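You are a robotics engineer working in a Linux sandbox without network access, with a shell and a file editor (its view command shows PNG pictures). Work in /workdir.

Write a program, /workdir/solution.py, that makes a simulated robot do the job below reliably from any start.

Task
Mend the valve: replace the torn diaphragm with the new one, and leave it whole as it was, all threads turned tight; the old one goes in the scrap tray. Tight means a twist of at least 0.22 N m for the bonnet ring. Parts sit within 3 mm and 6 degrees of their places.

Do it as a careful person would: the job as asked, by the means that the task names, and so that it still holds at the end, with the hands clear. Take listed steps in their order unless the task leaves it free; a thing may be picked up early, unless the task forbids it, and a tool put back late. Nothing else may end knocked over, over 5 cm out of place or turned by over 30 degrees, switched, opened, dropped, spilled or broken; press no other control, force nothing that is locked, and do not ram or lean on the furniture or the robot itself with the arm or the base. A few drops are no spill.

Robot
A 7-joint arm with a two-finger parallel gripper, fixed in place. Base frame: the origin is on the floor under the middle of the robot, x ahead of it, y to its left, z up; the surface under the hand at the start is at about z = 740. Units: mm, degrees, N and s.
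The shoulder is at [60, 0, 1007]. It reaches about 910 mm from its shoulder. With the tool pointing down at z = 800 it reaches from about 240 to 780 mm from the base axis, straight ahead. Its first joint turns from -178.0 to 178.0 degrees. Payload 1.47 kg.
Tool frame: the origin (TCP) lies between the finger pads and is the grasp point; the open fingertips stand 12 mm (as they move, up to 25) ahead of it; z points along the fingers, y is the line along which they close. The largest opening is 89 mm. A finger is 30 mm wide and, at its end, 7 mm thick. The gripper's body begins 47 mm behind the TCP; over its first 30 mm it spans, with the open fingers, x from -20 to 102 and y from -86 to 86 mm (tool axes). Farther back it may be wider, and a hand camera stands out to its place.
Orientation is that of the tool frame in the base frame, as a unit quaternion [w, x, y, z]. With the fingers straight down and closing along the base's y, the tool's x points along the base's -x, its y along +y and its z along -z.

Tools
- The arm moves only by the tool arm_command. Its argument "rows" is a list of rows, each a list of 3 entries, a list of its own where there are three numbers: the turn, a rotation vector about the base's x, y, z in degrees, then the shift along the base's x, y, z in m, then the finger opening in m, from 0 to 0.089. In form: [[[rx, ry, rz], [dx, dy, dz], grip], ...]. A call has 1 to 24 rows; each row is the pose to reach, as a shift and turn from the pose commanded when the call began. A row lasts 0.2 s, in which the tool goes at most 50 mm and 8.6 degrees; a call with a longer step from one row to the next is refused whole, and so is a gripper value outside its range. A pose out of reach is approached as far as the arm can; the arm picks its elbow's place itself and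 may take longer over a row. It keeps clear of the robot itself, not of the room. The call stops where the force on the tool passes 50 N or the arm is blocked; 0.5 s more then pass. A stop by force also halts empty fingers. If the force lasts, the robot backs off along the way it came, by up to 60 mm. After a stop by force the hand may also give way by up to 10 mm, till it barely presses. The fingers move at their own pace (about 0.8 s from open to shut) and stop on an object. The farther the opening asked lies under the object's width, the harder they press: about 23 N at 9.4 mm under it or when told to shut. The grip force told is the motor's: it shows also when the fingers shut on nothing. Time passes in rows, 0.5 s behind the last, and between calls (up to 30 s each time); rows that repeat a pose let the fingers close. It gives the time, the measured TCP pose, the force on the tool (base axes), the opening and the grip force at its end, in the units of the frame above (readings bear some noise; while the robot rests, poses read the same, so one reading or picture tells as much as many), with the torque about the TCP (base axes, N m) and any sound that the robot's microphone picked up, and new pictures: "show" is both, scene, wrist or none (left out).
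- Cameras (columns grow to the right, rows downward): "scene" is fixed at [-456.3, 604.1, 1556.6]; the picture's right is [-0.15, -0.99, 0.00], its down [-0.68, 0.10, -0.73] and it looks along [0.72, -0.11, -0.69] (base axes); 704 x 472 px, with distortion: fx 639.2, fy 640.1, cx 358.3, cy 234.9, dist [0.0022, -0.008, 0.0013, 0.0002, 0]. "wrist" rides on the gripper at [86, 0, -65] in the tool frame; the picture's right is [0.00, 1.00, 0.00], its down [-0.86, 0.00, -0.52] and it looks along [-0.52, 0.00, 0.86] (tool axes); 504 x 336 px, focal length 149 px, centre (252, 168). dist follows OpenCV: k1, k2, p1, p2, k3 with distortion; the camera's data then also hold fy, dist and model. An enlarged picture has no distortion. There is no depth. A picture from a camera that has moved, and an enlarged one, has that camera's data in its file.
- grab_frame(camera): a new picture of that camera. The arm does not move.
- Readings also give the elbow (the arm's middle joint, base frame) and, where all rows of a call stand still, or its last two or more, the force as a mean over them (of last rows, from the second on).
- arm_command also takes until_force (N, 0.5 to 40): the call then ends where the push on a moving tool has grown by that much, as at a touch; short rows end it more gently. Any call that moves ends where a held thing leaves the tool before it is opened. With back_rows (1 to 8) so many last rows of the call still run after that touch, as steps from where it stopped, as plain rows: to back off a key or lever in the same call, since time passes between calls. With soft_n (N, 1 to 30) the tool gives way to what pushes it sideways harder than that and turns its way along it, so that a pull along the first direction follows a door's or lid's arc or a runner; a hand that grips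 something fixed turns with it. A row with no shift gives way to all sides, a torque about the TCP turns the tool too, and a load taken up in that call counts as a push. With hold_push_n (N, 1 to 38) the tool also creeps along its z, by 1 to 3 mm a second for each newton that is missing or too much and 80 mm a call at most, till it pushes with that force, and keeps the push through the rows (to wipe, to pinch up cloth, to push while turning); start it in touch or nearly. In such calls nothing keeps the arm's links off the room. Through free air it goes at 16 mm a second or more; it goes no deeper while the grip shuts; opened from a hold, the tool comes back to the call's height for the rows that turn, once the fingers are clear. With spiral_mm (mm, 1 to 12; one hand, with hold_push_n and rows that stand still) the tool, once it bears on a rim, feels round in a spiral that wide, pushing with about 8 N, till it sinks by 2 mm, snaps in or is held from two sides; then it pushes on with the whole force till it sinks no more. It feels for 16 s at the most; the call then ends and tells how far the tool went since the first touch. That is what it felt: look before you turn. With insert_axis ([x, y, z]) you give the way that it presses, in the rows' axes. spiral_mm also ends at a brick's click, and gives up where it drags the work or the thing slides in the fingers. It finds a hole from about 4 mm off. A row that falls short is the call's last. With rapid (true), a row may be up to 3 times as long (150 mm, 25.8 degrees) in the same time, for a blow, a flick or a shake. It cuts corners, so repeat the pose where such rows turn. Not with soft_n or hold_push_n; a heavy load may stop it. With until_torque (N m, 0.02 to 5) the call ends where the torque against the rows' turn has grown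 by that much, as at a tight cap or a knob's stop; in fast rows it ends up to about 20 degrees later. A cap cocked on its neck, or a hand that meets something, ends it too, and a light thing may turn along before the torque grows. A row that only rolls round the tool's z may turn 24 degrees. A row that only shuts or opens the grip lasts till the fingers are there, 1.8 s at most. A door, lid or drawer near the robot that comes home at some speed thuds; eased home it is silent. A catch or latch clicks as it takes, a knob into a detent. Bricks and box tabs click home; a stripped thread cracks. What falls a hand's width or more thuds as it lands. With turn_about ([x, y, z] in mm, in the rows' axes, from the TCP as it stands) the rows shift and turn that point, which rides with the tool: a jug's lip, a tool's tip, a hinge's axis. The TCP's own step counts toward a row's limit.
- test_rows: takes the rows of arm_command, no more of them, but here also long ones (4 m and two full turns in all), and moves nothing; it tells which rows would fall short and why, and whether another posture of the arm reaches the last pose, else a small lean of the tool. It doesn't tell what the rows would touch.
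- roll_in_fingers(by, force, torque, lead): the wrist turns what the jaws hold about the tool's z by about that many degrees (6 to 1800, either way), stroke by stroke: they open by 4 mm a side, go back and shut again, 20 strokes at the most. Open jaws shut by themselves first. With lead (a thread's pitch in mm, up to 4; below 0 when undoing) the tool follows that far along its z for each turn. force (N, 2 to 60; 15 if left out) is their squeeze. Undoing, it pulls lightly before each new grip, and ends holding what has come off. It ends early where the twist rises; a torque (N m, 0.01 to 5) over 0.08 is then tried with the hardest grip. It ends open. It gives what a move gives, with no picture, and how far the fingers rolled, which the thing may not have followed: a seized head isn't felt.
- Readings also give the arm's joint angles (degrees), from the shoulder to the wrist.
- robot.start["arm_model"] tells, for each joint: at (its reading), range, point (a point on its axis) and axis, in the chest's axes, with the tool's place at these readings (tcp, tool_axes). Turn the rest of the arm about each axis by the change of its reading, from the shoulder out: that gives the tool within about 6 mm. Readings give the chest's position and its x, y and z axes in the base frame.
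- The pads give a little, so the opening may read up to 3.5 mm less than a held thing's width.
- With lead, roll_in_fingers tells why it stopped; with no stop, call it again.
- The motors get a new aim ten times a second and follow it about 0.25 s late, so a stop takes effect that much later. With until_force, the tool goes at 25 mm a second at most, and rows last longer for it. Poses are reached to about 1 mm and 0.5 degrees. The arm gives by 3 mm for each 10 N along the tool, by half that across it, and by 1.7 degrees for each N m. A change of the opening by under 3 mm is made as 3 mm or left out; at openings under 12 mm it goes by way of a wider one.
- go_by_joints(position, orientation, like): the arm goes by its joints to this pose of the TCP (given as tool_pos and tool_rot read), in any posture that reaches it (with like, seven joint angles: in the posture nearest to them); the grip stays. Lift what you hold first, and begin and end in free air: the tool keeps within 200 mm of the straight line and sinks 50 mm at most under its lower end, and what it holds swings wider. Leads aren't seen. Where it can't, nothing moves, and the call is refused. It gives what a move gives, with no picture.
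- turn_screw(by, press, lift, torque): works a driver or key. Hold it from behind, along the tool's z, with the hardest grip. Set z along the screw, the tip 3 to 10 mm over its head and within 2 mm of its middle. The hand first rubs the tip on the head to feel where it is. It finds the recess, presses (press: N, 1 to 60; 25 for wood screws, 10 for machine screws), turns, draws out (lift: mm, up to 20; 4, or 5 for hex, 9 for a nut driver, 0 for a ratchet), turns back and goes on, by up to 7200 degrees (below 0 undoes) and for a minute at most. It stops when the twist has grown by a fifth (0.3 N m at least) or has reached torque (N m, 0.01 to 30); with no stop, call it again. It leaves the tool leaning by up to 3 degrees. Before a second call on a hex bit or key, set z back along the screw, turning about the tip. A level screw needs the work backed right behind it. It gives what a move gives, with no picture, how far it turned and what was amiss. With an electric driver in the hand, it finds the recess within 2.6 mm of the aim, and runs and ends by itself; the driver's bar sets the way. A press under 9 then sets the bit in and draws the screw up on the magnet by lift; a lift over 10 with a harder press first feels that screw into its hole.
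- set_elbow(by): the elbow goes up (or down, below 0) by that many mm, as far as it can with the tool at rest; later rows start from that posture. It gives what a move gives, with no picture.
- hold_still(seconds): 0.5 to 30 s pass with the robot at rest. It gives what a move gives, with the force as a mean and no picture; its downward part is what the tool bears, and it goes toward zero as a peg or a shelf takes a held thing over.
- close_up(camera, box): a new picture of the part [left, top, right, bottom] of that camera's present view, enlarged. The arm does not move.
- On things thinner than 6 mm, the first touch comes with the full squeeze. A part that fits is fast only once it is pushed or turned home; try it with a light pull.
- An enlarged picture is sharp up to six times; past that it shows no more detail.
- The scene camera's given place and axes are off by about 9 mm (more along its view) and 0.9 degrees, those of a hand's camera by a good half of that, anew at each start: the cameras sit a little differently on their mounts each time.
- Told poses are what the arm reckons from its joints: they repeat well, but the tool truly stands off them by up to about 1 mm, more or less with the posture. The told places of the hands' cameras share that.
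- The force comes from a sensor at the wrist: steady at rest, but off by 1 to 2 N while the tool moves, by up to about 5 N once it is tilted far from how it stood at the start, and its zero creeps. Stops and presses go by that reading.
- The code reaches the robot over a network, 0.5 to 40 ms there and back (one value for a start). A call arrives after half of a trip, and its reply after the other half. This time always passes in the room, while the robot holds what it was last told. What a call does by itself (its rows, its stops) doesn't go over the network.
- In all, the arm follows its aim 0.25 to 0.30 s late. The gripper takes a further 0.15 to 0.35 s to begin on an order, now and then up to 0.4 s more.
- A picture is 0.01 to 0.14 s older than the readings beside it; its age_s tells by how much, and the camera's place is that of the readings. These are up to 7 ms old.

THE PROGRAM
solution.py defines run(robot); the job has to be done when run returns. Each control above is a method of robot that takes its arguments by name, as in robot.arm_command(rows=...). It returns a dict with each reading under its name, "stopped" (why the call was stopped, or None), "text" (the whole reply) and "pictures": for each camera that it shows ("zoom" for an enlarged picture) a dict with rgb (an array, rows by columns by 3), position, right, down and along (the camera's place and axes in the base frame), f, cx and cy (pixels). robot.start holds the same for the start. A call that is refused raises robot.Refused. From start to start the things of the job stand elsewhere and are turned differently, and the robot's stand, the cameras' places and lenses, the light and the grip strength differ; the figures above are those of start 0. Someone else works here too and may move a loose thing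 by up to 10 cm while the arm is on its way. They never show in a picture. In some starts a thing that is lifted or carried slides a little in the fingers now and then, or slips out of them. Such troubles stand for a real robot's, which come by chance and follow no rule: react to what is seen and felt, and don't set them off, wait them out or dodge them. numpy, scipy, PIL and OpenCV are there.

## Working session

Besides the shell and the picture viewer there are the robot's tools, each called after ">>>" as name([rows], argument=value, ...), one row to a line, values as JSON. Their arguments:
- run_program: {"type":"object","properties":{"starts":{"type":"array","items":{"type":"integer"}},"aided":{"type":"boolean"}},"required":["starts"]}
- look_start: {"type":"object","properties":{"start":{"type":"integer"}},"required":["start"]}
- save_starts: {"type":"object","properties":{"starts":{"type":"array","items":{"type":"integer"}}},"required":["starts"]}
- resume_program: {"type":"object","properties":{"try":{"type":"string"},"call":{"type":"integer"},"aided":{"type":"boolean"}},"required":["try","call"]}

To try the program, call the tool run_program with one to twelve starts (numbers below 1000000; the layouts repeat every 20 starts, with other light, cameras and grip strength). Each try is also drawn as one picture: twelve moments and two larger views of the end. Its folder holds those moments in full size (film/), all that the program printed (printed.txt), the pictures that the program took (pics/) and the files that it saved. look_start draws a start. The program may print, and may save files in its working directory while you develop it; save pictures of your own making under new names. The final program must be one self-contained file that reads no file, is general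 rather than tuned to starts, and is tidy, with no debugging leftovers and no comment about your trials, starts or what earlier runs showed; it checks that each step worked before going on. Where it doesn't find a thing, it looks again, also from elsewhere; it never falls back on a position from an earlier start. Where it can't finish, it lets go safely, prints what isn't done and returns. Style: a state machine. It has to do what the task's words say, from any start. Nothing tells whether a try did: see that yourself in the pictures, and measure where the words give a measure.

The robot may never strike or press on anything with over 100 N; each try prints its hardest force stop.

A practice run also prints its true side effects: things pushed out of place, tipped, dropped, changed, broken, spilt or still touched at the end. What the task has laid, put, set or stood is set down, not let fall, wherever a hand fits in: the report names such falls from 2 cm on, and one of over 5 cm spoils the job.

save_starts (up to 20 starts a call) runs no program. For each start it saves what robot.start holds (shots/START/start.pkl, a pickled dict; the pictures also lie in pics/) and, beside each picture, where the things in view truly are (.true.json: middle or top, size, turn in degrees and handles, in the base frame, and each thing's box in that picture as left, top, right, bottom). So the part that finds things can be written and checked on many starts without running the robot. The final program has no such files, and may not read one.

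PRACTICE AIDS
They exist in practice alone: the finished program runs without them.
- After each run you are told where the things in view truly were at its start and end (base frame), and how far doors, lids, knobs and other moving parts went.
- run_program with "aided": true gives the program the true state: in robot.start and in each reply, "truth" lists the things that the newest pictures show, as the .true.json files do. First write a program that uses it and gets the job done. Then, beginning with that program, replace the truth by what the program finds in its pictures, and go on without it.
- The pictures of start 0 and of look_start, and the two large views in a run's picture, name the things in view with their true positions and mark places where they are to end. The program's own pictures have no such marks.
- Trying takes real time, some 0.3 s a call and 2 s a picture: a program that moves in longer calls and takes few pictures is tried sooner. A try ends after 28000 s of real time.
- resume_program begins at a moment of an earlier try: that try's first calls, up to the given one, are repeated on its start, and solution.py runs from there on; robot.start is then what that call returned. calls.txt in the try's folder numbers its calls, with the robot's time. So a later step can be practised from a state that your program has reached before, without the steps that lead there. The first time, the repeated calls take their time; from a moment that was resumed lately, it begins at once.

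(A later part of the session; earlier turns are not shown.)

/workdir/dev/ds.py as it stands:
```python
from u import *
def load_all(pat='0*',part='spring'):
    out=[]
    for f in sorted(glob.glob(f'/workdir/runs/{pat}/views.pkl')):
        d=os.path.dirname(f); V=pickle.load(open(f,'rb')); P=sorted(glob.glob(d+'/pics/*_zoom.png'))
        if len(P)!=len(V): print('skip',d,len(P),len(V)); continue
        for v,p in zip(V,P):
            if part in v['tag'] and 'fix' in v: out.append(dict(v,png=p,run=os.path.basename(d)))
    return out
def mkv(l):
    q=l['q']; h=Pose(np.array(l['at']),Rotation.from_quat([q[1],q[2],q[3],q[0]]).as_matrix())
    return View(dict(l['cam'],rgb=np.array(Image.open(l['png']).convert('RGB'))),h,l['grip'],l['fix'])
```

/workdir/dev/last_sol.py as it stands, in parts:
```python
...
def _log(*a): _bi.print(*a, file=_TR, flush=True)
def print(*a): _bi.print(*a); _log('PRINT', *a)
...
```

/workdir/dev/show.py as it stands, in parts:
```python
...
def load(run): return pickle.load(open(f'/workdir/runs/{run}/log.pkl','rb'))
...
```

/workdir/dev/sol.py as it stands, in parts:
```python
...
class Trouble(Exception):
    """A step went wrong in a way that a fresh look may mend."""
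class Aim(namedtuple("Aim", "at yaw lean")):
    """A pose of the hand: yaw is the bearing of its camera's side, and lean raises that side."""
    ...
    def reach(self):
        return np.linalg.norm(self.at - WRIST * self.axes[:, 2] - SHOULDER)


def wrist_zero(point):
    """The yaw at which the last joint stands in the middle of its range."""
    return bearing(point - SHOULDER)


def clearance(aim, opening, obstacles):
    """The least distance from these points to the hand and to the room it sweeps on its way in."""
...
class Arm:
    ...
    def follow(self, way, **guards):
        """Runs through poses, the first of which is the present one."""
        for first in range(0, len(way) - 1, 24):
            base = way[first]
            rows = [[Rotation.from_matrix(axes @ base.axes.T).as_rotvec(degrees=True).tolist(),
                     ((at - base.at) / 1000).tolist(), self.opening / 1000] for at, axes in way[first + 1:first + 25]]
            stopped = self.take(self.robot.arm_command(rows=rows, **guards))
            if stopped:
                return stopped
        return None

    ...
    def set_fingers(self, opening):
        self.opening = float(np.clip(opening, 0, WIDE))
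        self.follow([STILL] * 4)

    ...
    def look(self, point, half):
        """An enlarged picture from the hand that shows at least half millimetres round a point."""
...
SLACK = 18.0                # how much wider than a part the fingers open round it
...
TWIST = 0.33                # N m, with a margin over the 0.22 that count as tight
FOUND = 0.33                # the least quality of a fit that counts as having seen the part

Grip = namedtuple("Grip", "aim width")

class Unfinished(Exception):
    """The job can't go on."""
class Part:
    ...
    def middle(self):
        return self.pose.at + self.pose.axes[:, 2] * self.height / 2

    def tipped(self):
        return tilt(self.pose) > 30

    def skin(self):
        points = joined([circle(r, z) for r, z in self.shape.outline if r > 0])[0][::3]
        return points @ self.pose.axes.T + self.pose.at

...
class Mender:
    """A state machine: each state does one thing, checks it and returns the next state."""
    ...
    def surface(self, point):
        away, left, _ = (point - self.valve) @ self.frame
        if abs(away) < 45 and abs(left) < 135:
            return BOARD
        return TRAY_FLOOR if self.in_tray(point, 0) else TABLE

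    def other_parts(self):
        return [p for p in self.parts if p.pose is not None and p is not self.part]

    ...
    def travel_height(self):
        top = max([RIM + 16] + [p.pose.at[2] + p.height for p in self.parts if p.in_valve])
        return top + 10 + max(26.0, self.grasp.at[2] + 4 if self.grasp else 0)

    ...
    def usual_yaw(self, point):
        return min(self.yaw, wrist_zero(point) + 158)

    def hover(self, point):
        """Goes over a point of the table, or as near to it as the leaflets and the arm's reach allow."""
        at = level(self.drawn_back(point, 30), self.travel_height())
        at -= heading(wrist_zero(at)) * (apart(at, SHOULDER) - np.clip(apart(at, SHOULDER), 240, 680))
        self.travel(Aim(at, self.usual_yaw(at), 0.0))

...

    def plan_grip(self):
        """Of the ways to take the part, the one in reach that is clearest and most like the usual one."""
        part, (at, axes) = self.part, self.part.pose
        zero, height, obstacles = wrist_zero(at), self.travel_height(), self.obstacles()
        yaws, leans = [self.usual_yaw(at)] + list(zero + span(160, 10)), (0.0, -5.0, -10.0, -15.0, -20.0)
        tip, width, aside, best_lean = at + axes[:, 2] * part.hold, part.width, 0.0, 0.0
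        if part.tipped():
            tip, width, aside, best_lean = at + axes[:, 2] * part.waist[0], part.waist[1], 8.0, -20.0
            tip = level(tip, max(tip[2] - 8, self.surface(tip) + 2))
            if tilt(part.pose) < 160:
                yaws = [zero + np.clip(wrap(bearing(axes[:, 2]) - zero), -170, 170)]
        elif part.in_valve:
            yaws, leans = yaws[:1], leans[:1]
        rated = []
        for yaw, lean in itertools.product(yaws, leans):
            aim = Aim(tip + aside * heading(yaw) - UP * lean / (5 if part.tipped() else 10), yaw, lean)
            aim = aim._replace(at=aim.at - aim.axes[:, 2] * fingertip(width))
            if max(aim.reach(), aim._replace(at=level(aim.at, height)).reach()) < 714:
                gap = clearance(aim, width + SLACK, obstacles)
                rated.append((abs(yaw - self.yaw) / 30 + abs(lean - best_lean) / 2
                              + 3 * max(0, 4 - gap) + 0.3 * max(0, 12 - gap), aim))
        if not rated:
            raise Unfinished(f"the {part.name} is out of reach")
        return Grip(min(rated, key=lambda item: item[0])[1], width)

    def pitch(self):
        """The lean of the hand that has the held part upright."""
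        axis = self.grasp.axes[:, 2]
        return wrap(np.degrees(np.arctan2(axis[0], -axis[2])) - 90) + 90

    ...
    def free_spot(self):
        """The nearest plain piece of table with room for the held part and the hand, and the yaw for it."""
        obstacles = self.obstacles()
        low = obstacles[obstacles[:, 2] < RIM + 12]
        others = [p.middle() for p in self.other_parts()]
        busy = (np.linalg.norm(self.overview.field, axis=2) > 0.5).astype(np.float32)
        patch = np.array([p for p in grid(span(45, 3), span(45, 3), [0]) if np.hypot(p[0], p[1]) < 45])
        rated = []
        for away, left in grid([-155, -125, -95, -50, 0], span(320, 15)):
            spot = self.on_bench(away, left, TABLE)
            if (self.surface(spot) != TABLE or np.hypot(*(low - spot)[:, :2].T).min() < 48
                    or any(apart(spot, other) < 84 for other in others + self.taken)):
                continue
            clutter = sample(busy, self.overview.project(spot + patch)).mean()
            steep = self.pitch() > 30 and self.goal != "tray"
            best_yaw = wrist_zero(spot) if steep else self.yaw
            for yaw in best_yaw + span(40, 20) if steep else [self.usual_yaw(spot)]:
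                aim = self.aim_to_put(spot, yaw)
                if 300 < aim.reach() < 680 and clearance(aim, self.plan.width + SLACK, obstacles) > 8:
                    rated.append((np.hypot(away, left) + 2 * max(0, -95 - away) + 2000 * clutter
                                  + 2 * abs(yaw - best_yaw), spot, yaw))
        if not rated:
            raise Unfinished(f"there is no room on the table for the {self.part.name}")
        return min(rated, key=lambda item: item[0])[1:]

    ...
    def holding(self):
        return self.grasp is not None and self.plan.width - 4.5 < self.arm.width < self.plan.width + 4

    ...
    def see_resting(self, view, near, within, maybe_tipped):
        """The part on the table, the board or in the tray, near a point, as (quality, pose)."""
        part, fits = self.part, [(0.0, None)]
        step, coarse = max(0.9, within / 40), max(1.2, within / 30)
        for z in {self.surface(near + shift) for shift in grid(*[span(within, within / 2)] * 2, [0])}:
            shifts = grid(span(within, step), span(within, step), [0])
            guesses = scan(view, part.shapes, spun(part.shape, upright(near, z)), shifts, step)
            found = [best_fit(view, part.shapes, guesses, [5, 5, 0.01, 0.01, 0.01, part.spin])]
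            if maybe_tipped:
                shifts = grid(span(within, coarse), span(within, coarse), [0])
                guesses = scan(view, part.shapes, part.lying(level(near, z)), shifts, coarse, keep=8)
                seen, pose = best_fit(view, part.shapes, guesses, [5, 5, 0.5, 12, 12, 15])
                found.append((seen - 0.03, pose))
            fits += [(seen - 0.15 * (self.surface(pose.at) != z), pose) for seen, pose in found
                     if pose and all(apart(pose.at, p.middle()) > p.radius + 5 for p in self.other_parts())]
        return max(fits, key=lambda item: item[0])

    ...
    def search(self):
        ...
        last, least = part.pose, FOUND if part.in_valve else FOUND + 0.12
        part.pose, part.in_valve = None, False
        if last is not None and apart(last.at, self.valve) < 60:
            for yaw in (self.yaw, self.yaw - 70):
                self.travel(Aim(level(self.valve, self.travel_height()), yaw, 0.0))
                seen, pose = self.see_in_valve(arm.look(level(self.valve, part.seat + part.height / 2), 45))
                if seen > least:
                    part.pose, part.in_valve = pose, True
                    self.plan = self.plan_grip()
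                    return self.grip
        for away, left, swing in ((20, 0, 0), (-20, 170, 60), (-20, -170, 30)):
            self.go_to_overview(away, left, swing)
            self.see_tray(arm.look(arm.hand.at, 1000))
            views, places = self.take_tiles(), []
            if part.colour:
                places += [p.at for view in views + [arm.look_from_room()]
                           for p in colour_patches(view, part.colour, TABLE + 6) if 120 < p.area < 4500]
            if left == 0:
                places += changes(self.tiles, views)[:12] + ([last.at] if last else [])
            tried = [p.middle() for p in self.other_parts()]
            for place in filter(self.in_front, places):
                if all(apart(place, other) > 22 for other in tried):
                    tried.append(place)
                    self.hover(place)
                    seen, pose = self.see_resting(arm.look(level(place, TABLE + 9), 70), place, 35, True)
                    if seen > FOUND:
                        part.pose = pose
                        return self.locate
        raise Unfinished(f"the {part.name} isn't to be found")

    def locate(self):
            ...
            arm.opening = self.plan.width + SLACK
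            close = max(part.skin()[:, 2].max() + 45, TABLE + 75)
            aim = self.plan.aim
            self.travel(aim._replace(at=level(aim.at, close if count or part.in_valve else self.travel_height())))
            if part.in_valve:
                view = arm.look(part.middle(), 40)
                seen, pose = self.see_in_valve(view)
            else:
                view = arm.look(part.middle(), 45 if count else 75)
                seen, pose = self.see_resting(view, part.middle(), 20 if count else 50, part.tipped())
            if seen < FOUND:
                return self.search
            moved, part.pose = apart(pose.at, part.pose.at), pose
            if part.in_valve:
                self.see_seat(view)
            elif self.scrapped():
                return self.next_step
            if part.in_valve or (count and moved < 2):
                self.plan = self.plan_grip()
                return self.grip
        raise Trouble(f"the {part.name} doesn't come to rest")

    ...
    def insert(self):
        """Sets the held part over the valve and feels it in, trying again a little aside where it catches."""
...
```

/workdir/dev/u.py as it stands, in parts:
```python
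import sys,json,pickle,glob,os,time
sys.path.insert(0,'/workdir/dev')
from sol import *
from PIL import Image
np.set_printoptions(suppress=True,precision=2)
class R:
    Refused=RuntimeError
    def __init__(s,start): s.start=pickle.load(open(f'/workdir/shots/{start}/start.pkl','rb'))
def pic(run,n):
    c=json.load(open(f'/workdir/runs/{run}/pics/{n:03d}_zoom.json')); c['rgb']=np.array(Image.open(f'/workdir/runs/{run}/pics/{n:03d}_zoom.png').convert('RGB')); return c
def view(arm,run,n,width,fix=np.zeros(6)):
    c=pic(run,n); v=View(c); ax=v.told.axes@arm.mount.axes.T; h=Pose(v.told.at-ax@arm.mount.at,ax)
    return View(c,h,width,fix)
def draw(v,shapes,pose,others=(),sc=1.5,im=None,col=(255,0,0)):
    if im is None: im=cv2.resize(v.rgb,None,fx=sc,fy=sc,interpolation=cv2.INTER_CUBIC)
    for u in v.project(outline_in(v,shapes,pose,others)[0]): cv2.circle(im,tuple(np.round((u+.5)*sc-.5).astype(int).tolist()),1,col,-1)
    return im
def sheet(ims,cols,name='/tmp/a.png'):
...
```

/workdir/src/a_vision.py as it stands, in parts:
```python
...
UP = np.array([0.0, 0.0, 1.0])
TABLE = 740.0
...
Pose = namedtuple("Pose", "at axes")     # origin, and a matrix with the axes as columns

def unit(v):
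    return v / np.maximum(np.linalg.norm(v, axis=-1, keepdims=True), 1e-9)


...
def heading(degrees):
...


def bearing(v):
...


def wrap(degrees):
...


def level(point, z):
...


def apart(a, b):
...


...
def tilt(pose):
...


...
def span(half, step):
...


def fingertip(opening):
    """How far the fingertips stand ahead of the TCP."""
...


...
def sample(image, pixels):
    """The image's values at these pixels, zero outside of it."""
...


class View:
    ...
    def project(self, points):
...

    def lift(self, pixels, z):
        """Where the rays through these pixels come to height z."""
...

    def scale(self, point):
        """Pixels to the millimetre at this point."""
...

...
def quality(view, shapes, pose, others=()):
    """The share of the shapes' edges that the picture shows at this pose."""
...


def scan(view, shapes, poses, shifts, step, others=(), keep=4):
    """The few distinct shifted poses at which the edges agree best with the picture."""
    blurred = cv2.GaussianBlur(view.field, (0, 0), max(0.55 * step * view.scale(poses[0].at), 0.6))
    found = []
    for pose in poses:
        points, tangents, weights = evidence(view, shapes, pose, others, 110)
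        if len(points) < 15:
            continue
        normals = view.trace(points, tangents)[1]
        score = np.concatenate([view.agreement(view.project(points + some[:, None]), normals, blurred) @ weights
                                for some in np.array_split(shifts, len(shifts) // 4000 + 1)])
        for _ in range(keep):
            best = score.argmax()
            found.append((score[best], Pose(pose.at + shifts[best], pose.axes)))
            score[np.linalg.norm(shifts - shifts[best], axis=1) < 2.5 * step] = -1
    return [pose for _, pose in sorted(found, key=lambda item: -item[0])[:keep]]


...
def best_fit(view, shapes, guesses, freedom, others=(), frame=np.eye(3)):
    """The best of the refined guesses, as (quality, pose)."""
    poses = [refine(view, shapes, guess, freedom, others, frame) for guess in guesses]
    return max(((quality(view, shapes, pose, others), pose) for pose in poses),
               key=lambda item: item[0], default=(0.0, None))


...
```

```bash
cd /workdir; cat > /tmp/t.py <<'E'
import sys; sys.path.insert(0,'/workdir/dev')
from ds import *
r=pickle.load(open('/tmp/r.pkl','rb')); L={(l['run'],l['n']):l for l in load_all()}
a=[]
for x in r:
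    if x[2]=='spring' and x[3]=='table':
        l=L[x[0],x[1]]; v=mkv(l); a.append((v.scale(np.array(l['truth']['valve spring']['centre'])),x[5][0]))
a=np.array(sorted(a)); print(a.T)
E
python3 /tmp/t.py
cat > /tmp/t2.py <<'E'
import sys; sys.path.insert(0,'/workdir/dev')
from ds import *
from multiprocessing import Pool
cv2.setNumThreads(1)
N={'bonnet':'valve bonnet','spring':'valve spring'}
D=[l for l in load_all(part='') if l['run'][:3] in('025',) and l['tag'].split()[0] in('locate','check_resting')]
def one(l):
    st,name=l['tag'].split(' ',1); t=l['truth'].get(N.get(name,name))
    if not t: return
    c=np.array(t['centre']); out=[]
    m=Mender(R(100)); m.valve=l['valve']; v=mkv(l); m.frame=np.eye(3); m.surface=lambda p:TABLE
    c=v.lift(v.project(c),TABLE+9)
    for part in m.parts[:4]+m.parts[5:]:
        if part.name.split()[-1]==name.split()[-1] and 'diaph' in name or part.name==name: continue
        m.steps=[(part,'valve')]
        q,po=m.see_resting(v,c,35,True); out.append((part.name,name+(' v' if apart(t['centre'],m.valve)<10 else ''),q,v.scale(c)))
    return out
if __name__=='__main__':
    r=[y for x in Pool(2).map(one,D[::5]) if x for y in x]
    for k in sorted({x[:2] for x in r}): print(k,np.array([x[2] for x in r if x[:2]==k]))
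E
time OMP_NUM_THREADS=1 python3 /tmp/t2.py
```

```text
[[2.22 2.23 2.23 2.23 2.23 2.23 2.23 2.24 2.24 2.24 2.24 2.24 2.24 2.25
  2.25 3.32 3.34 3.34 3.34 3.35 3.35 3.35 3.35 3.35 3.35 3.36 3.36 3.36
  3.37 3.39 3.7  3.71 3.71 3.72 3.72 3.72 3.72 3.72 3.73 3.73 3.74 3.74
  3.74 3.75 3.75]
 [0.36 0.39 0.41 0.42 0.34 0.39 0.42 0.38 0.4  0.38 0.39 0.39 0.35 0.35
  0.36 0.47 0.51 0.44 0.47 0.46 0.48 0.43 0.44 0.43 0.46 0.46 0.53 0.43
  0.43 0.44 0.51 0.49 0.47 0.53 0.48 0.53 0.49 0.5  0.47 0.48 0.51 0.49
  0.54 0.5  0.47]]
('bonnet', 'bonnet ring') [0.64 0.47 0.57 0.65 0.5  0.56 0.55 0.46 0.5 ]
('bonnet', 'bonnet ring v') [0.37 0.26 0.34 0.31 0.22]
('bonnet', 'new diaphragm') [0.22 0.26 0.31 0.25 0.26]
('bonnet', 'spring') [0.29 0.4  0.17 0.26 0.27 0.26 0.24 0.18]
('bonnet', 'spring v') [0.6  0.61]
('bonnet', 'support ring') [0.23 0.28 0.2  0.25 0.36 0.18 0.21]
('bonnet', 'support ring v') [0.63 0.63 0.6 ]
('bonnet', 'torn diaphragm') [0.32 0.28 0.28 0.32 0.27 0.32 0.44 0.27 0.25]
('bonnet', 'torn diaphragm v') [0.48 0.53]
('bonnet ring', 'bonnet') [0.27 0.26 0.24 0.3  0.24 0.23]
('bonnet ring', 'bonnet v') [0.26 0.26]
('bonnet ring', 'new diaphragm') [0.2  0.22 0.28 0.37 0.22]
('bonnet ring', 'spring') [0.25 0.24 0.15 0.21 0.19 0.1  0.04 0.18]
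('bonnet ring', 'spring v') [0.42 0.41]
('bonnet ring', 'support ring') [0.22 0.24 0.2  0.27 0.27 0.17 0.21]
('bonnet ring', 'support ring v') [0.54 0.65 0.72]
('bonnet ring', 'torn diaphragm') [0.21 0.18 0.41 0.37 0.3  0.25 0.47 0.18 0.27]
('bonnet ring', 'torn diaphragm v') [0.32 0.35]
('new diaphragm', 'bonnet') [0.48 0.4  0.36 0.57 0.41 0.43]
('new diaphragm', 'bonnet ring') [0.49 0.42 0.61 0.45 0.46 0.61 0.54 0.41 0.58]
('new diaphragm', 'bonnet ring v') [0.38 0.34 0.4  0.4  0.37]
('new diaphragm', 'bonnet v') [0.32 0.37]
('new diaphragm', 'spring') [0.51 0.34 0.23 0.35 0.39 0.49 0.32 0.4 ]
('new diaphragm', 'spring v') [0.68 0.67]
('new diaphragm', 'support ring') [0.78 0.94 0.82 0.85 0.93 0.81 0.8 ]
('new diaphragm', 'support ring v') [0.53 0.63 0.49]
('spring', 'bonnet') [0.16 0.14 0.12 0.21 0.18 0.18]
('spring', 'bonnet ring') [0.18 0.11 0.28 0.18 0.21 0.24 0.17 0.17 0.2 ]
('spring', 'bonnet ring v') [0.27 0.19 0.2  0.22 0.21]
('spring', 'bonnet v') [0.12 0.18]
('spring', 'new diaphragm') [0.3  0.2  0.29 0.22 0.36]
('spring', 'support ring') [0.14 0.18 0.15 0.18 0.29 0.14 0.16]
('spring', 'support ring v') [0.25 0.3  0.23]
('spring', 'torn diaphragm') [0.29 0.21 0.36 0.12 0.32 0.25 0.45 0.15 0.31]
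('spring', 'torn diaphragm v') [0.25 0.25]
('support ring', 'bonnet') [0.3  0.25 0.25 0.35 0.28 0.27]
('support ring', 'bonnet ring') [0.28 0.2  0.35 0.27 0.28 0.31 0.28 0.25 0.32]
('support ring', 'bonnet ring v') [0.42 0.24 0.32 0.26 0.25]
('support ring', 'bonnet v') [0.32 0.32]
('support ring', 'new diaphragm') [0.44 0.32 0.46 0.44 0.49]
('support ring', 'spring') [0.27 0.23 0.19 0.19 0.22 0.23 0.18 0.22]
('support ring', 'spring v') [0.48 0.45]
('support ring', 'torn diaphragm') [0.55 0.41 0.54 0.35 0.49 0.54 0.51 0.33 0.44]
('support ring', 'torn diaphragm v') [0.31 0.32]
real	6m47.403s
user	10m55.723s
sys	1m19.237s
```

```bash
cd /workdir; python3 - <<'E'
p='/workdir/src/d_job.py'; s=open(p).read()
def rep(a,b):
    global s
    assert s.count(a)==1,(s.count(a),a); s=s.replace(a,b)
rep('''FOUND = 0.33                # the least quality of a fit that counts as having seen the part
''','''FOUND = 0.33                # the least quality of a fit that counts as having seen the part
SURE = 0.6                  # the quality that ends a search at once
''')
rep('''    def skin(self):''','''    def alike(self):
        """Its pose and, if it lies on its side and both its ends are alike, that pose end for end."""
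        at, axes = self.pose
        other = Pose(at + axes[:, 2] * self.height, axes * [1, -1, -1])
        return [self.pose, other] if self.tipped() and self.tilts == (90,) else [self.pose]

    def skin(self):''')
a=s.index('    def plan_grip(self):'); b=s.index('    def pitch(self):')
s=s[:a]+'''    def grips(self, pose):
        """The ways in reach to take the part at this pose, rated by how tight and how unusual they are."""
        part, (at, axes) = self.part, pose
        zero, height, obstacles = wrist_zero(at), self.travel_height(), self.obstacles()
        yaws, leans = [self.usual_yaw(at)] + list(zero + span(160, 10)), (0.0, -5.0, -10.0, -15.0, -20.0)
        tip, width, aside, best_lean = at + axes[:, 2] * part.hold, part.width, 0.0, 0.0
        if part.tipped():
            tip, width, aside, best_lean = at + axes[:, 2] * part.waist[0], part.waist[1], 8.0, -20.0
            tip = level(tip, max(tip[2] - 8, self.surface(tip) + 2))
            if tilt(pose) < 160:
                yaws = [zero + np.clip(wrap(bearing(axes[:, 2]) - zero), -170, 170)]
        elif part.in_valve:
            yaws, leans = yaws[:1], leans[:1]
        for yaw, lean in itertools.product(yaws, leans):
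            aim = Aim(tip + aside * heading(yaw) - UP * lean / (5 if part.tipped() else 10), yaw, lean)
            aim = aim._replace(at=aim.at - aim.axes[:, 2] * fingertip(width))
            if max(aim.reach(), aim._replace(at=level(aim.at, height)).reach()) < 714:
                gap = clearance(aim, width + SLACK, obstacles)
                unusual = abs(yaw - self.yaw) / 30 + abs(lean - best_lean) / 2
                yield unusual + 3 * max(0, 4 - gap) + 0.3 * max(0, 12 - gap), Grip(aim, width)

    def plan_grip(self):
        part = self.part
        rated = [(cost, grip, pose) for pose in part.alike() for cost, grip in self.grips(pose)]
        if not rated:
            raise Unfinished(f"the {part.name} is out of reach")
        _, self.plan, part.pose = min(rated, key=first)

'''+s[b:]
s=s.replace('self.plan = self.plan_grip()','self.plan_grip()')
rep('for other in others + self.taken)):','for other in others)):')
rep('''            clutter = sample(busy, self.overview.project(spot + patch)).mean()
''','''            clutter = sample(busy, self.overview.project(spot + patch)).mean()
            clutter += sum(apart(spot, other) < 84 for other in self.taken)
''')
rep('''                found.append((seen - 0.03, pose))
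''','''                found.append((seen - 0.05, pose))
''')
rep('''            tried = [p.middle() for p in self.other_parts()]
            for place in filter(self.in_front, places):
                if all(apart(place, other) > 22 for other in tried):
                    tried.append(place)
                    self.hover(place)
                    seen, pose = self.see_resting(arm.look(level(place, TABLE + 9), 70), place, 35, True)
                    if seen > FOUND:
                        part.pose = pose
                        return self.locate
''','''            tried, best = [p.middle() for p in self.other_parts()], (FOUND, None)
            for place in filter(self.in_front, places):
                if best[0] < SURE and all(apart(place, other) > 22 for other in tried):
                    tried.append(place)
                    self.hover(place)
                    view = arm.look(level(place, TABLE + 9), 40 + part.radius)
                    best = max(best, self.see_resting(view, place, 30, True), key=first)
            if best[1]:
                part.pose = best[1]
                return self.locate
''')
rep('''                view = arm.look(part.middle(), 45 if count else 75)
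                seen, pose = self.see_resting(view, part.middle(), 20 if count else 50, part.tipped())
''','''                view = arm.look(part.middle(), 45 if count else 40 + part.radius)
                seen, pose = self.see_resting(view, part.middle(), 20 if count else 35, part.tipped())
''')
rep('''            moved, part.pose = apart(pose.at, part.pose.at), pose
''','''            before, part.pose = part.middle(), pose
''')
rep('(count and moved < 2)','(count and apart(before, part.middle()) < 2)')
s=s.replace('key=lambda item: item[0]','key=first')
open(p,'w').write(s)
p='/workdir/src/a_vision.py'; s=open(p).read()
rep('''def unit(v):''','''def first(item):
    return item[0]


def unit(v):''')
s=s.replace('key=lambda item: item[0]','key=first').replace('key=lambda item: -item[0]','key=first, reverse=True')
rep('''    return max(((quality(view, shapes, pose, others), pose) for pose in poses),
               key=first, default=(0.0, None))''','''    return max(((quality(view, shapes, pose, others), pose) for pose in poses), key=first, default=(0.0, None))''')
open(p,'w').write(s)
p='/workdir/src/c_arm.py'; s=open(p).read()
rep('''        for first in range(0, len(way) - 1, 24):
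            base = way[first]''','''        for begin in range(0, len(way) - 1, 24):
            base = way[begin]''')
rep('way[first + 1:first + 25]','way[begin + 1:begin + 25]')
open(p,'w').write(s)
E
sed -i 's/^from sol import \*/from sol import */' dev/u.py
cat > dev/slip.py <<'E'
def _hook(m, spy):
    rng = np.random.default_rng(int(abs(spy.start['tool_pos'][0] * 100 + spy.start['tool_pos'][1] * 7)))
    left = [3]; arm = m.arm; orig = arm.move; done = set()
    def move(aim, step=40.0, **g):
        key = (m.part.name, m.goal)
        if left[0] and not g and m.holding() and apart(aim.at, arm.aim.at) > 40 and key not in done:
            done.add(key)
            if rng.random() < 0.3:
                left[0] -= 1; s = rng.uniform(0, 1); a = arm.aim
                orig(Aim(*(p + s * (q - p) for p, q in zip(a, aim))), step)
                shut = arm.opening
                _log('SABOTAGE', key, 'from valve', ((arm.aim.at - m.valve) @ m.frame).round())
                arm.set_fingers(arm.width + 10); arm.set_fingers(shut)
                raise Trouble('SIM slip ' + m.part.name)
        return orig(aim, step, **g)
    arm.move = move
E
sh dev/mk.sh /workdir/dev/slip.py; grep -n "lambda item" dev/sol.py; awk 'length>120' dev/sol.py
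```

```text
419:    return [place for _, place in sorted(found, key=lambda item: -item[0])]
```

>>> run_program(starts=[100,103,112,113,114,115,116,117,118,119,121,122], aided=true)

```text
start 100: the program ran to its end; ended at 737 s after 428 calls; force stops 0; side effects: none; picture: runs/031_start100/film.png
truly, at the start (base frame, mm): new diaphragm middle [140.0, 676.0, 749.0], turned -110.0 degrees; valve bonnet middle [219.0, 502.0, 832.0], turned -45.0 degrees; bonnet ring middle [219.0, 502.0, 811.0], turned -45.0 degrees; scrap tray top [396.0, 283.0, 744.0], turned -45.0 degrees; scrap tray middle [396.0, 283.0, 750.0], turned -45.0 degrees
truly, at the end (base frame, mm): new diaphragm middle [219.0, 502.0, 813.0], turned 177.0 degrees; support ring middle [233.0, 377.0, 757.0], turned 57.0 degrees; valve spring middle [77.0, 511.0, 753.0], turned -45.0 degrees; valve bonnet middle [200.0, 384.0, 760.0], turned -44.0 degrees; bonnet ring middle [141.0, 447.0, 751.0], turned 179.0 degrees; torn diaphragm middle [394.0, 284.0, 753.0], turned -45.0 degrees; scrap tray middle [396.0, 283.0, 750.0], turned -45.0 degrees; pickling jar leaflet middle [531.0, 503.0, 873.0], turned 135.0 degrees
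park: SIM slip support ring
insert: stopped in row 4: the held thing left the tool; the commanded pose is now the measured one
insert: SIM slip support ring
lift: the support ring has left the fingers
lift: the support ring has left the fingers
grip: the fingers missed the support ring
grip: the fingers met something beside the support ring
grip: the fingers met something beside the support ring
lift: the support ring has left the fingers
lift: the support ring has left the fingers
Stopped: the support ring has left the fingers. Not done: support ring to the valve, spring to the valve, bonnet to the valve, bonnet ring to the valve.

start 103: the program ran to its end; ended at 663 s after 373 calls; force stops 0; side effects: none; picture: runs/031_start103/film.png
truly, at the start (base frame, mm): new diaphragm middle [55.0, 596.0, 749.0], turned -5.0 degrees; valve bonnet middle [219.0, 502.0, 832.0], turned -45.0 degrees; bonnet ring middle [219.0, 502.0, 811.0], turned -45.0 degrees; scrap tray top [133.0, 438.0, 744.0], turned -35.0 degrees; scrap tray middle [133.0, 438.0, 750.0], turned -35.0 degrees
truly, at the end (base frame, mm): valve bonnet middle [220.0, 502.0, 832.0], turned -45.0 degrees; bonnet ring middle [219.0, 502.0, 810.0], turned -6.0 degrees; torn diaphragm middle [130.0, 437.0, 753.0], turned -46.0 degrees; scrap tray top [133.0, 438.0, 744.0], turned -35.0 degrees; scrap tray middle [133.0, 438.0, 750.0], turned -35.0 degrees; valve leaflet middle [218.0, 812.0, 873.0], turned -45.0 degrees; pickling jar leaflet middle [531.0, 503.0, 873.0], turned 135.0 degrees
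insert: SIM slip spring
The bonnet ring bears a twist of 0.40 N m.
The valve is mended.

start 112: the program ran to its end; ended at 431 s after 203 calls; force stops 0; side effects: none; picture: runs/031_start112/film.png
truly, at the start (base frame, mm): new diaphragm middle [9.0, 556.0, 749.0], turned 116.0 degrees; valve bonnet middle [184.0, 537.0, 832.0], turned -45.0 degrees; bonnet ring middle [184.0, 537.0, 811.0], turned -45.0 degrees; scrap tray top [361.0, 318.0, 744.0], turned -45.0 degrees
truly, at the end (base frame, mm): new diaphragm middle [9.0, 556.0, 749.0], turned 116.0 degrees; support ring middle [184.0, 537.0, 814.0], turned -45.0 degrees; valve spring middle [109.0, 517.0, 753.0], turned 143.0 degrees; valve bonnet middle [180.0, 407.0, 760.0], turned -44.0 degrees; bonnet ring middle [116.0, 470.0, 751.0], turned -156.0 degrees; torn diaphragm middle [184.0, 537.0, 813.0], turned -45.0 degrees; scrap tray top [361.0, 318.0, 744.0], turned -45.0 degrees; valve leaflet middle [169.0, 832.0, 873.0], turned -46.0 degrees; scrap tray middle [361.0, 318.0, 750.0], turned -45.0 degrees; pickling jar leaflet middle [496.0, 538.0, 873.0], turned 135.0 degrees
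park: SIM slip spring
grip: stopped in row 4: the force on the tool changed by as much as was asked; the commanded pose now lies on the row's line, as far along as the tool got
grip: stopped in row 4: the force on the tool changed by as much as was asked; the commanded pose now lies on the row's line, as far along as the tool got
grip: the fingers met something beside the spring
grip: stopped in row 5: the force on the tool changed by as much as was asked; the commanded pose now lies on the row's line, as far along as the tool got
grip: the fingers met something beside the spring
grip: stopped in row 5: the force on the tool changed by as much as was asked; the commanded pose now lies on the row's line, as far along as the tool got
grip: the fingers met something beside the spring
grip: the fingers met something beside the spring
grip: stopped in row 4: the force on the tool changed by as much as was asked; the commanded pose now lies on the row's line, as far along as the tool got
grip: the fingers met something beside the spring
grip: the fingers met something beside the spring
Stopped: the fingers met something beside the spring. Not done: spring to the table, support ring to the table, torn diaphragm to the tray, new diaphragm to the valve, support ring to the valve, spring to the valve, bonnet to the valve, bonnet ring to the valve.

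start 113: the program ran to its end; ended at 191 s after 91 calls; force stops 0; side effects: sv ring on the floor; picture: runs/031_start113/film.png
truly, at the start (base frame, mm): new diaphragm middle [327.0, 209.0, 749.0], turned -58.0 degrees; valve bonnet middle [460.0, 200.0, 832.0], turned -90.0 degrees; bonnet ring middle [460.0, 200.0, 811.0], turned -90.0 degrees; scrap tray top [430.0, -80.0, 744.0], turned -90.0 degrees; scrap tray middle [430.0, -80.0, 750.0], turned -90.0 degrees; pickling jar leaflet middle [681.0, -20.0, 873.0], turned 90.0 degrees
truly, at the end (base frame, mm): new diaphragm middle [327.0, 209.0, 749.0], turned -58.0 degrees; valve bonnet middle [460.0, 200.0, 832.0], turned -90.0 degrees; bonnet ring middle [-54.0, -758.0, 11.0], turned -16.0 degrees; scrap tray top [430.0, -80.0, 744.0], turned -90.0 degrees; scrap tray middle [430.0, -80.0, 750.0], turned -90.0 degrees
park: SIM slip bonnet ring
Stopped: the bonnet ring isn't to be found. Not done: bonnet ring to the table, bonnet to the table, spring to the table, support ring to the table, torn diaphragm to the tray, new diaphragm to the valve, support ring to the valve, spring to the valve, bonnet to the valve, bonnet ring to the valve.

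start 114: the program ran to its end; ended at 345 s after 186 calls; force stops 0; side effects: none; picture: runs/031_start114/film.png
truly, at the start (base frame, mm): new diaphragm middle [473.0, 503.0, 749.0], turned -53.0 degrees; valve bonnet middle [560.0, 350.0, 832.0], turned -90.0 degrees; bonnet ring middle [560.0, 350.0, 811.0], turned -90.0 degrees; scrap tray top [530.0, 70.0, 744.0], turned -90.0 degrees; scrap tray middle [530.0, 70.0, 750.0], turned -90.0 degrees
truly, at the end (base frame, mm): new diaphragm middle [473.0, 503.0, 749.0], turned -53.0 degrees; valve bonnet middle [559.0, 350.0, 832.0], turned -90.0 degrees; bonnet ring middle [551.0, 349.0, 835.0], turned -149.0 degrees; scrap tray top [530.0, 70.0, 744.0], turned -90.0 degrees; valve leaflet middle [773.0, 572.0, 873.0], turned -89.0 degrees
park: SIM slip bonnet ring
search: the arm fell short of its aim
search: the arm fell short of its aim
search: the arm fell short of its aim
search: the arm fell short of its aim
search: the arm fell short of its aim
search: the arm fell short of its aim
Stopped: the arm fell short of its aim. Not done: bonnet ring to the table, bonnet to the table, spring to the table, support ring to the table, torn diaphragm to the tray, new diaphragm to the valve, support ring to the valve, spring to the valve, bonnet to the valve, bonnet ring to the valve.

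start 115: the program ran to its end; ended at 732 s after 366 calls; force stops 0; side effects: sv bonnet on the floor; picture: runs/031_start115/film.png
truly, at the start (base frame, mm): new diaphragm middle [-11.0, 706.0, 749.0], turned -102.0 degrees; valve bonnet middle [149.0, 573.0, 832.0], turned -45.0 degrees; bonnet ring middle [149.0, 573.0, 811.0], turned -45.0 degrees; scrap tray top [325.0, 353.0, 744.0], turned -45.0 degrees; scrap tray middle [325.0, 353.0, 750.0], turned -45.0 degrees; pickling jar leaflet middle [461.0, 574.0, 873.0], turned 135.0 degrees
truly, at the end (base frame, mm): new diaphragm middle [-11.0, 706.0, 749.0], turned -102.0 degrees; support ring middle [149.0, 573.0, 814.0], turned -45.0 degrees; valve spring middle [149.0, 573.0, 820.0], turned -45.0 degrees; bonnet ring middle [43.0, 513.0, 751.0], turned -150.0 degrees; torn diaphragm middle [149.0, 573.0, 813.0], turned -45.0 degrees; scrap tray top [325.0, 353.0, 744.0], turned -45.0 degrees; scrap tray middle [325.0, 353.0, 750.0], turned -45.0 degrees; valve leaflet middle [148.0, 883.0, 873.0], turned -45.0 degrees; pickling jar leaflet middle [461.0, 574.0, 873.0], turned 135.0 degrees
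park: SIM slip bonnet
Stopped: the bonnet isn't to be found. Not done: bonnet to the table, spring to the table, support ring to the table, torn diaphragm to the tray, new diaphragm to the valve, support ring to the valve, spring to the valve, bonnet to the valve, bonnet ring to the valve.

start 116: the program ran to its end; ended at 728 s after 406 calls; force stops 0; side effects: sv worn was dropped, not set down; picture: runs/031_start116/film.png
truly, at the start (base frame, mm): new diaphragm middle [178.0, 472.0, 749.0], turned -26.0 degrees; valve bonnet middle [290.0, 502.0, 832.0], turned -45.0 degrees; bonnet ring middle [290.0, 502.0, 811.0], turned -45.0 degrees; scrap tray top [467.0, 283.0, 744.0], turned -45.0 degrees; scrap tray middle [467.0, 283.0, 750.0], turned -45.0 degrees
truly, at the end (base frame, mm): valve bonnet middle [290.0, 502.0, 832.0], turned -124.0 degrees; bonnet ring middle [290.0, 502.0, 810.0], turned 155.0 degrees; torn diaphragm middle [456.0, 285.0, 753.0], turned -40.0 degrees; scrap tray top [467.0, 283.0, 744.0], turned -45.0 degrees; valve leaflet middle [279.0, 798.0, 873.0], turned -44.0 degrees; pickling jar leaflet middle [602.0, 503.0, 873.0], turned 135.0 degrees; scrap tray middle [467.0, 283.0, 750.0], turned -45.0 degrees
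park: SIM slip bonnet
discard: SIM slip torn diaphragm
insert: SIM slip bonnet ring
The bonnet ring bears a twist of 0.35 N m.
The valve is mended.

start 117: the program ran to its end; ended at 698 s after 357 calls; force stops 0; side effects: none; picture: runs/031_start117/film.png
truly, at the start (base frame, mm): new diaphragm middle [25.0, 651.0, 749.0], turned -43.0 degrees; valve bonnet middle [255.0, 537.0, 832.0], turned -45.0 degrees; bonnet ring middle [255.0, 537.0, 811.0], turned -45.0 degrees; scrap tray top [431.0, 318.0, 744.0], turned -45.0 degrees
truly, at the end (base frame, mm): valve bonnet middle [255.0, 538.0, 832.0], turned -19.0 degrees; bonnet ring middle [255.0, 537.0, 810.0], turned 23.0 degrees; torn diaphragm middle [433.0, 319.0, 753.0], turned -45.0 degrees; scrap tray top [432.0, 318.0, 744.0], turned -45.0 degrees; valve leaflet middle [254.0, 848.0, 873.0], turned -45.0 degrees; pickling jar leaflet middle [567.0, 538.0, 873.0], turned 135.0 degrees; scrap tray middle [432.0, 318.0, 750.0], turned -45.0 degrees
park: SIM slip bonnet
park: SIM slip spring
The bonnet ring bears a twist of 0.38 N m.
The valve is mended.

start 118: the program ran to its end; ended at 669 s after 401 calls; force stops 0; side effects: none; picture: runs/031_start118/film.png
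truly, at the start (base frame, mm): new diaphragm middle [536.0, 247.0, 749.0], turned 132.0 degrees; valve bonnet middle [460.0, 250.0, 832.0], turned -90.0 degrees; bonnet ring middle [460.0, 250.0, 811.0], turned -90.0 degrees; scrap tray top [430.0, -30.0, 744.0], turned -90.0 degrees; scrap tray middle [430.0, -30.0, 750.0], turned -90.0 degrees; pickling jar leaflet middle [681.0, 30.0, 873.0], turned 90.0 degrees
truly, at the end (base frame, mm): valve bonnet middle [460.0, 250.0, 832.0], turned -89.0 degrees; bonnet ring middle [460.0, 250.0, 810.0], turned -57.0 degrees; torn diaphragm middle [430.0, -29.0, 753.0], turned 73.0 degrees; scrap tray top [430.0, -30.0, 744.0], turned -90.0 degrees; valve leaflet middle [679.0, 470.0, 873.0], turned -90.0 degrees; pickling jar leaflet middle [681.0, 30.0, 873.0], turned 90.0 degrees; scrap tray middle [430.0, -30.0, 750.0], turned -90.0 degrees
park: SIM slip support ring
grip: the fingers missed the support ring
discard: SIM slip torn diaphragm
insert: SIM slip new diaphragm
The bonnet ring bears a twist of 0.35 N m.
The valve is mended.

start 119: the program ran to its end; ended at 509 s after 312 calls; force stops 0; side effects: sv worn was dropped, not set down; picture: runs/031_start119/film.png
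truly, at the start (base frame, mm): new diaphragm middle [64.0, 536.0, 749.0], turned -82.0 degrees; valve bonnet middle [255.0, 537.0, 832.0], turned -45.0 degrees; bonnet ring middle [255.0, 537.0, 811.0], turned -45.0 degrees; scrap tray top [431.0, 318.0, 744.0], turned -45.0 degrees; scrap tray middle [431.0, 318.0, 750.0], turned -45.0 degrees; pickling jar leaflet middle [567.0, 538.0, 873.0], turned 135.0 degrees
truly, at the end (base frame, mm): new diaphragm middle [64.0, 536.0, 749.0], turned -82.0 degrees; support ring middle [295.0, 322.0, 747.0], turned -46.0 degrees; valve spring middle [81.0, 640.0, 753.0], turned -45.0 degrees; valve bonnet middle [249.0, 406.0, 760.0], turned -64.0 degrees; bonnet ring middle [189.0, 471.0, 751.0], turned -152.0 degrees; torn diaphragm middle [314.0, 402.0, 750.0], turned -134.0 degrees; scrap tray top [431.0, 318.0, 744.0], turned -45.0 degrees; scrap tray middle [431.0, 318.0, 750.0], turned -45.0 degrees; pickling jar leaflet middle [567.0, 538.0, 873.0], turned 135.0 degrees
park: SIM slip bonnet
discard: SIM slip torn diaphragm
grip: the fingers met something beside the torn diaphragm
grip: stopped in row 6: the force on the tool changed by as much as was asked; the commanded pose now lies on the row's line, as far along as the tool got
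grip: stopped in row 6: the force on the tool changed by as much as was asked; the commanded pose now lies on the row's line, as far along as the tool got
grip: the fingers met something beside the torn diaphragm
grip: stopped in row 5: the force on the tool changed by as much as was asked; the commanded pose now lies on the row's line, as far along as the tool got
grip: stopped in row 6: the force on the tool changed by as much as was asked; the commanded pose now lies on the row's line, as far along as the tool got
grip: the fingers met something beside the torn diaphragm
grip: the fingers met something beside the torn diaphragm
grip: stopped in row 6: the force on the tool changed by as much as was asked; the commanded pose now lies on the row's line, as far along as the tool got
Stopped: stopped in row 6: the force on the tool changed by as much as was asked; the commanded pose now lies on the row's line, as far along as the tool got. Not done: torn diaphragm to the tray, new diaphragm to the valve, support ring to the valve, spring to the valve, bonnet to the valve, bonnet ring to the valve.

start 121: the program ran to its end; ended at 574 s after 314 calls; force stops 0; side effects: none; picture: runs/031_start121/film.png
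truly, at the start (base frame, mm): new diaphragm middle [42.0, 570.0, 749.0], turned 137.0 degrees; valve bonnet middle [219.0, 502.0, 832.0], turned -45.0 degrees; bonnet ring middle [219.0, 502.0, 811.0], turned -45.0 degrees; scrap tray top [396.0, 283.0, 744.0], turned -45.0 degrees; scrap tray middle [396.0, 283.0, 750.0], turned -45.0 degrees; pickling jar leaflet middle [531.0, 503.0, 873.0], turned 135.0 degrees; valve leaflet middle [203.0, 792.0, 873.0], turned -46.0 degrees
truly, at the end (base frame, mm): valve bonnet middle [219.0, 502.0, 832.0], turned -44.0 degrees; bonnet ring middle [219.0, 502.0, 810.0], turned -9.0 degrees; torn diaphragm middle [396.0, 284.0, 753.0], turned -46.0 degrees; scrap tray top [396.0, 283.0, 744.0], turned -45.0 degrees; valve leaflet middle [203.0, 792.0, 873.0], turned -46.0 degrees; pickling jar leaflet middle [531.0, 503.0, 873.0], turned 135.0 degrees; scrap tray middle [396.0, 283.0, 750.0], turned -45.0 degrees
insert: SIM slip support ring
The bonnet ring bears a twist of 0.35 N m.
The valve is mended.

start 122: the program ran to its end; ended at 641 s after 366 calls; force stops 0; side effects: none; picture: runs/031_start122/film.png
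truly, at the start (base frame, mm): new diaphragm middle [367.0, 418.0, 749.0], turned -71.0 degrees; valve bonnet middle [510.0, 300.0, 832.0], turned -90.0 degrees; bonnet ring middle [510.0, 300.0, 811.0], turned -90.0 degrees; scrap tray top [480.0, 20.0, 744.0], turned -90.0 degrees
truly, at the end (base frame, mm): valve bonnet middle [510.0, 300.0, 832.0], turned -87.0 degrees; bonnet ring middle [510.0, 300.0, 810.0], turned -58.0 degrees; torn diaphragm middle [481.0, 20.0, 753.0], turned 171.0 degrees; scrap tray top [480.0, 20.0, 744.0], turned -90.0 degrees; valve leaflet middle [733.0, 524.0, 873.0], turned -90.0 degrees; pickling jar leaflet middle [731.0, 80.0, 873.0], turned 90.0 degrees; scrap tray middle [480.0, 20.0, 750.0], turned -90.0 degrees
park: SIM slip bonnet
discard: SIM slip torn diaphragm
The bonnet ring bears a twist of 0.40 N m.
The valve is mended.
```

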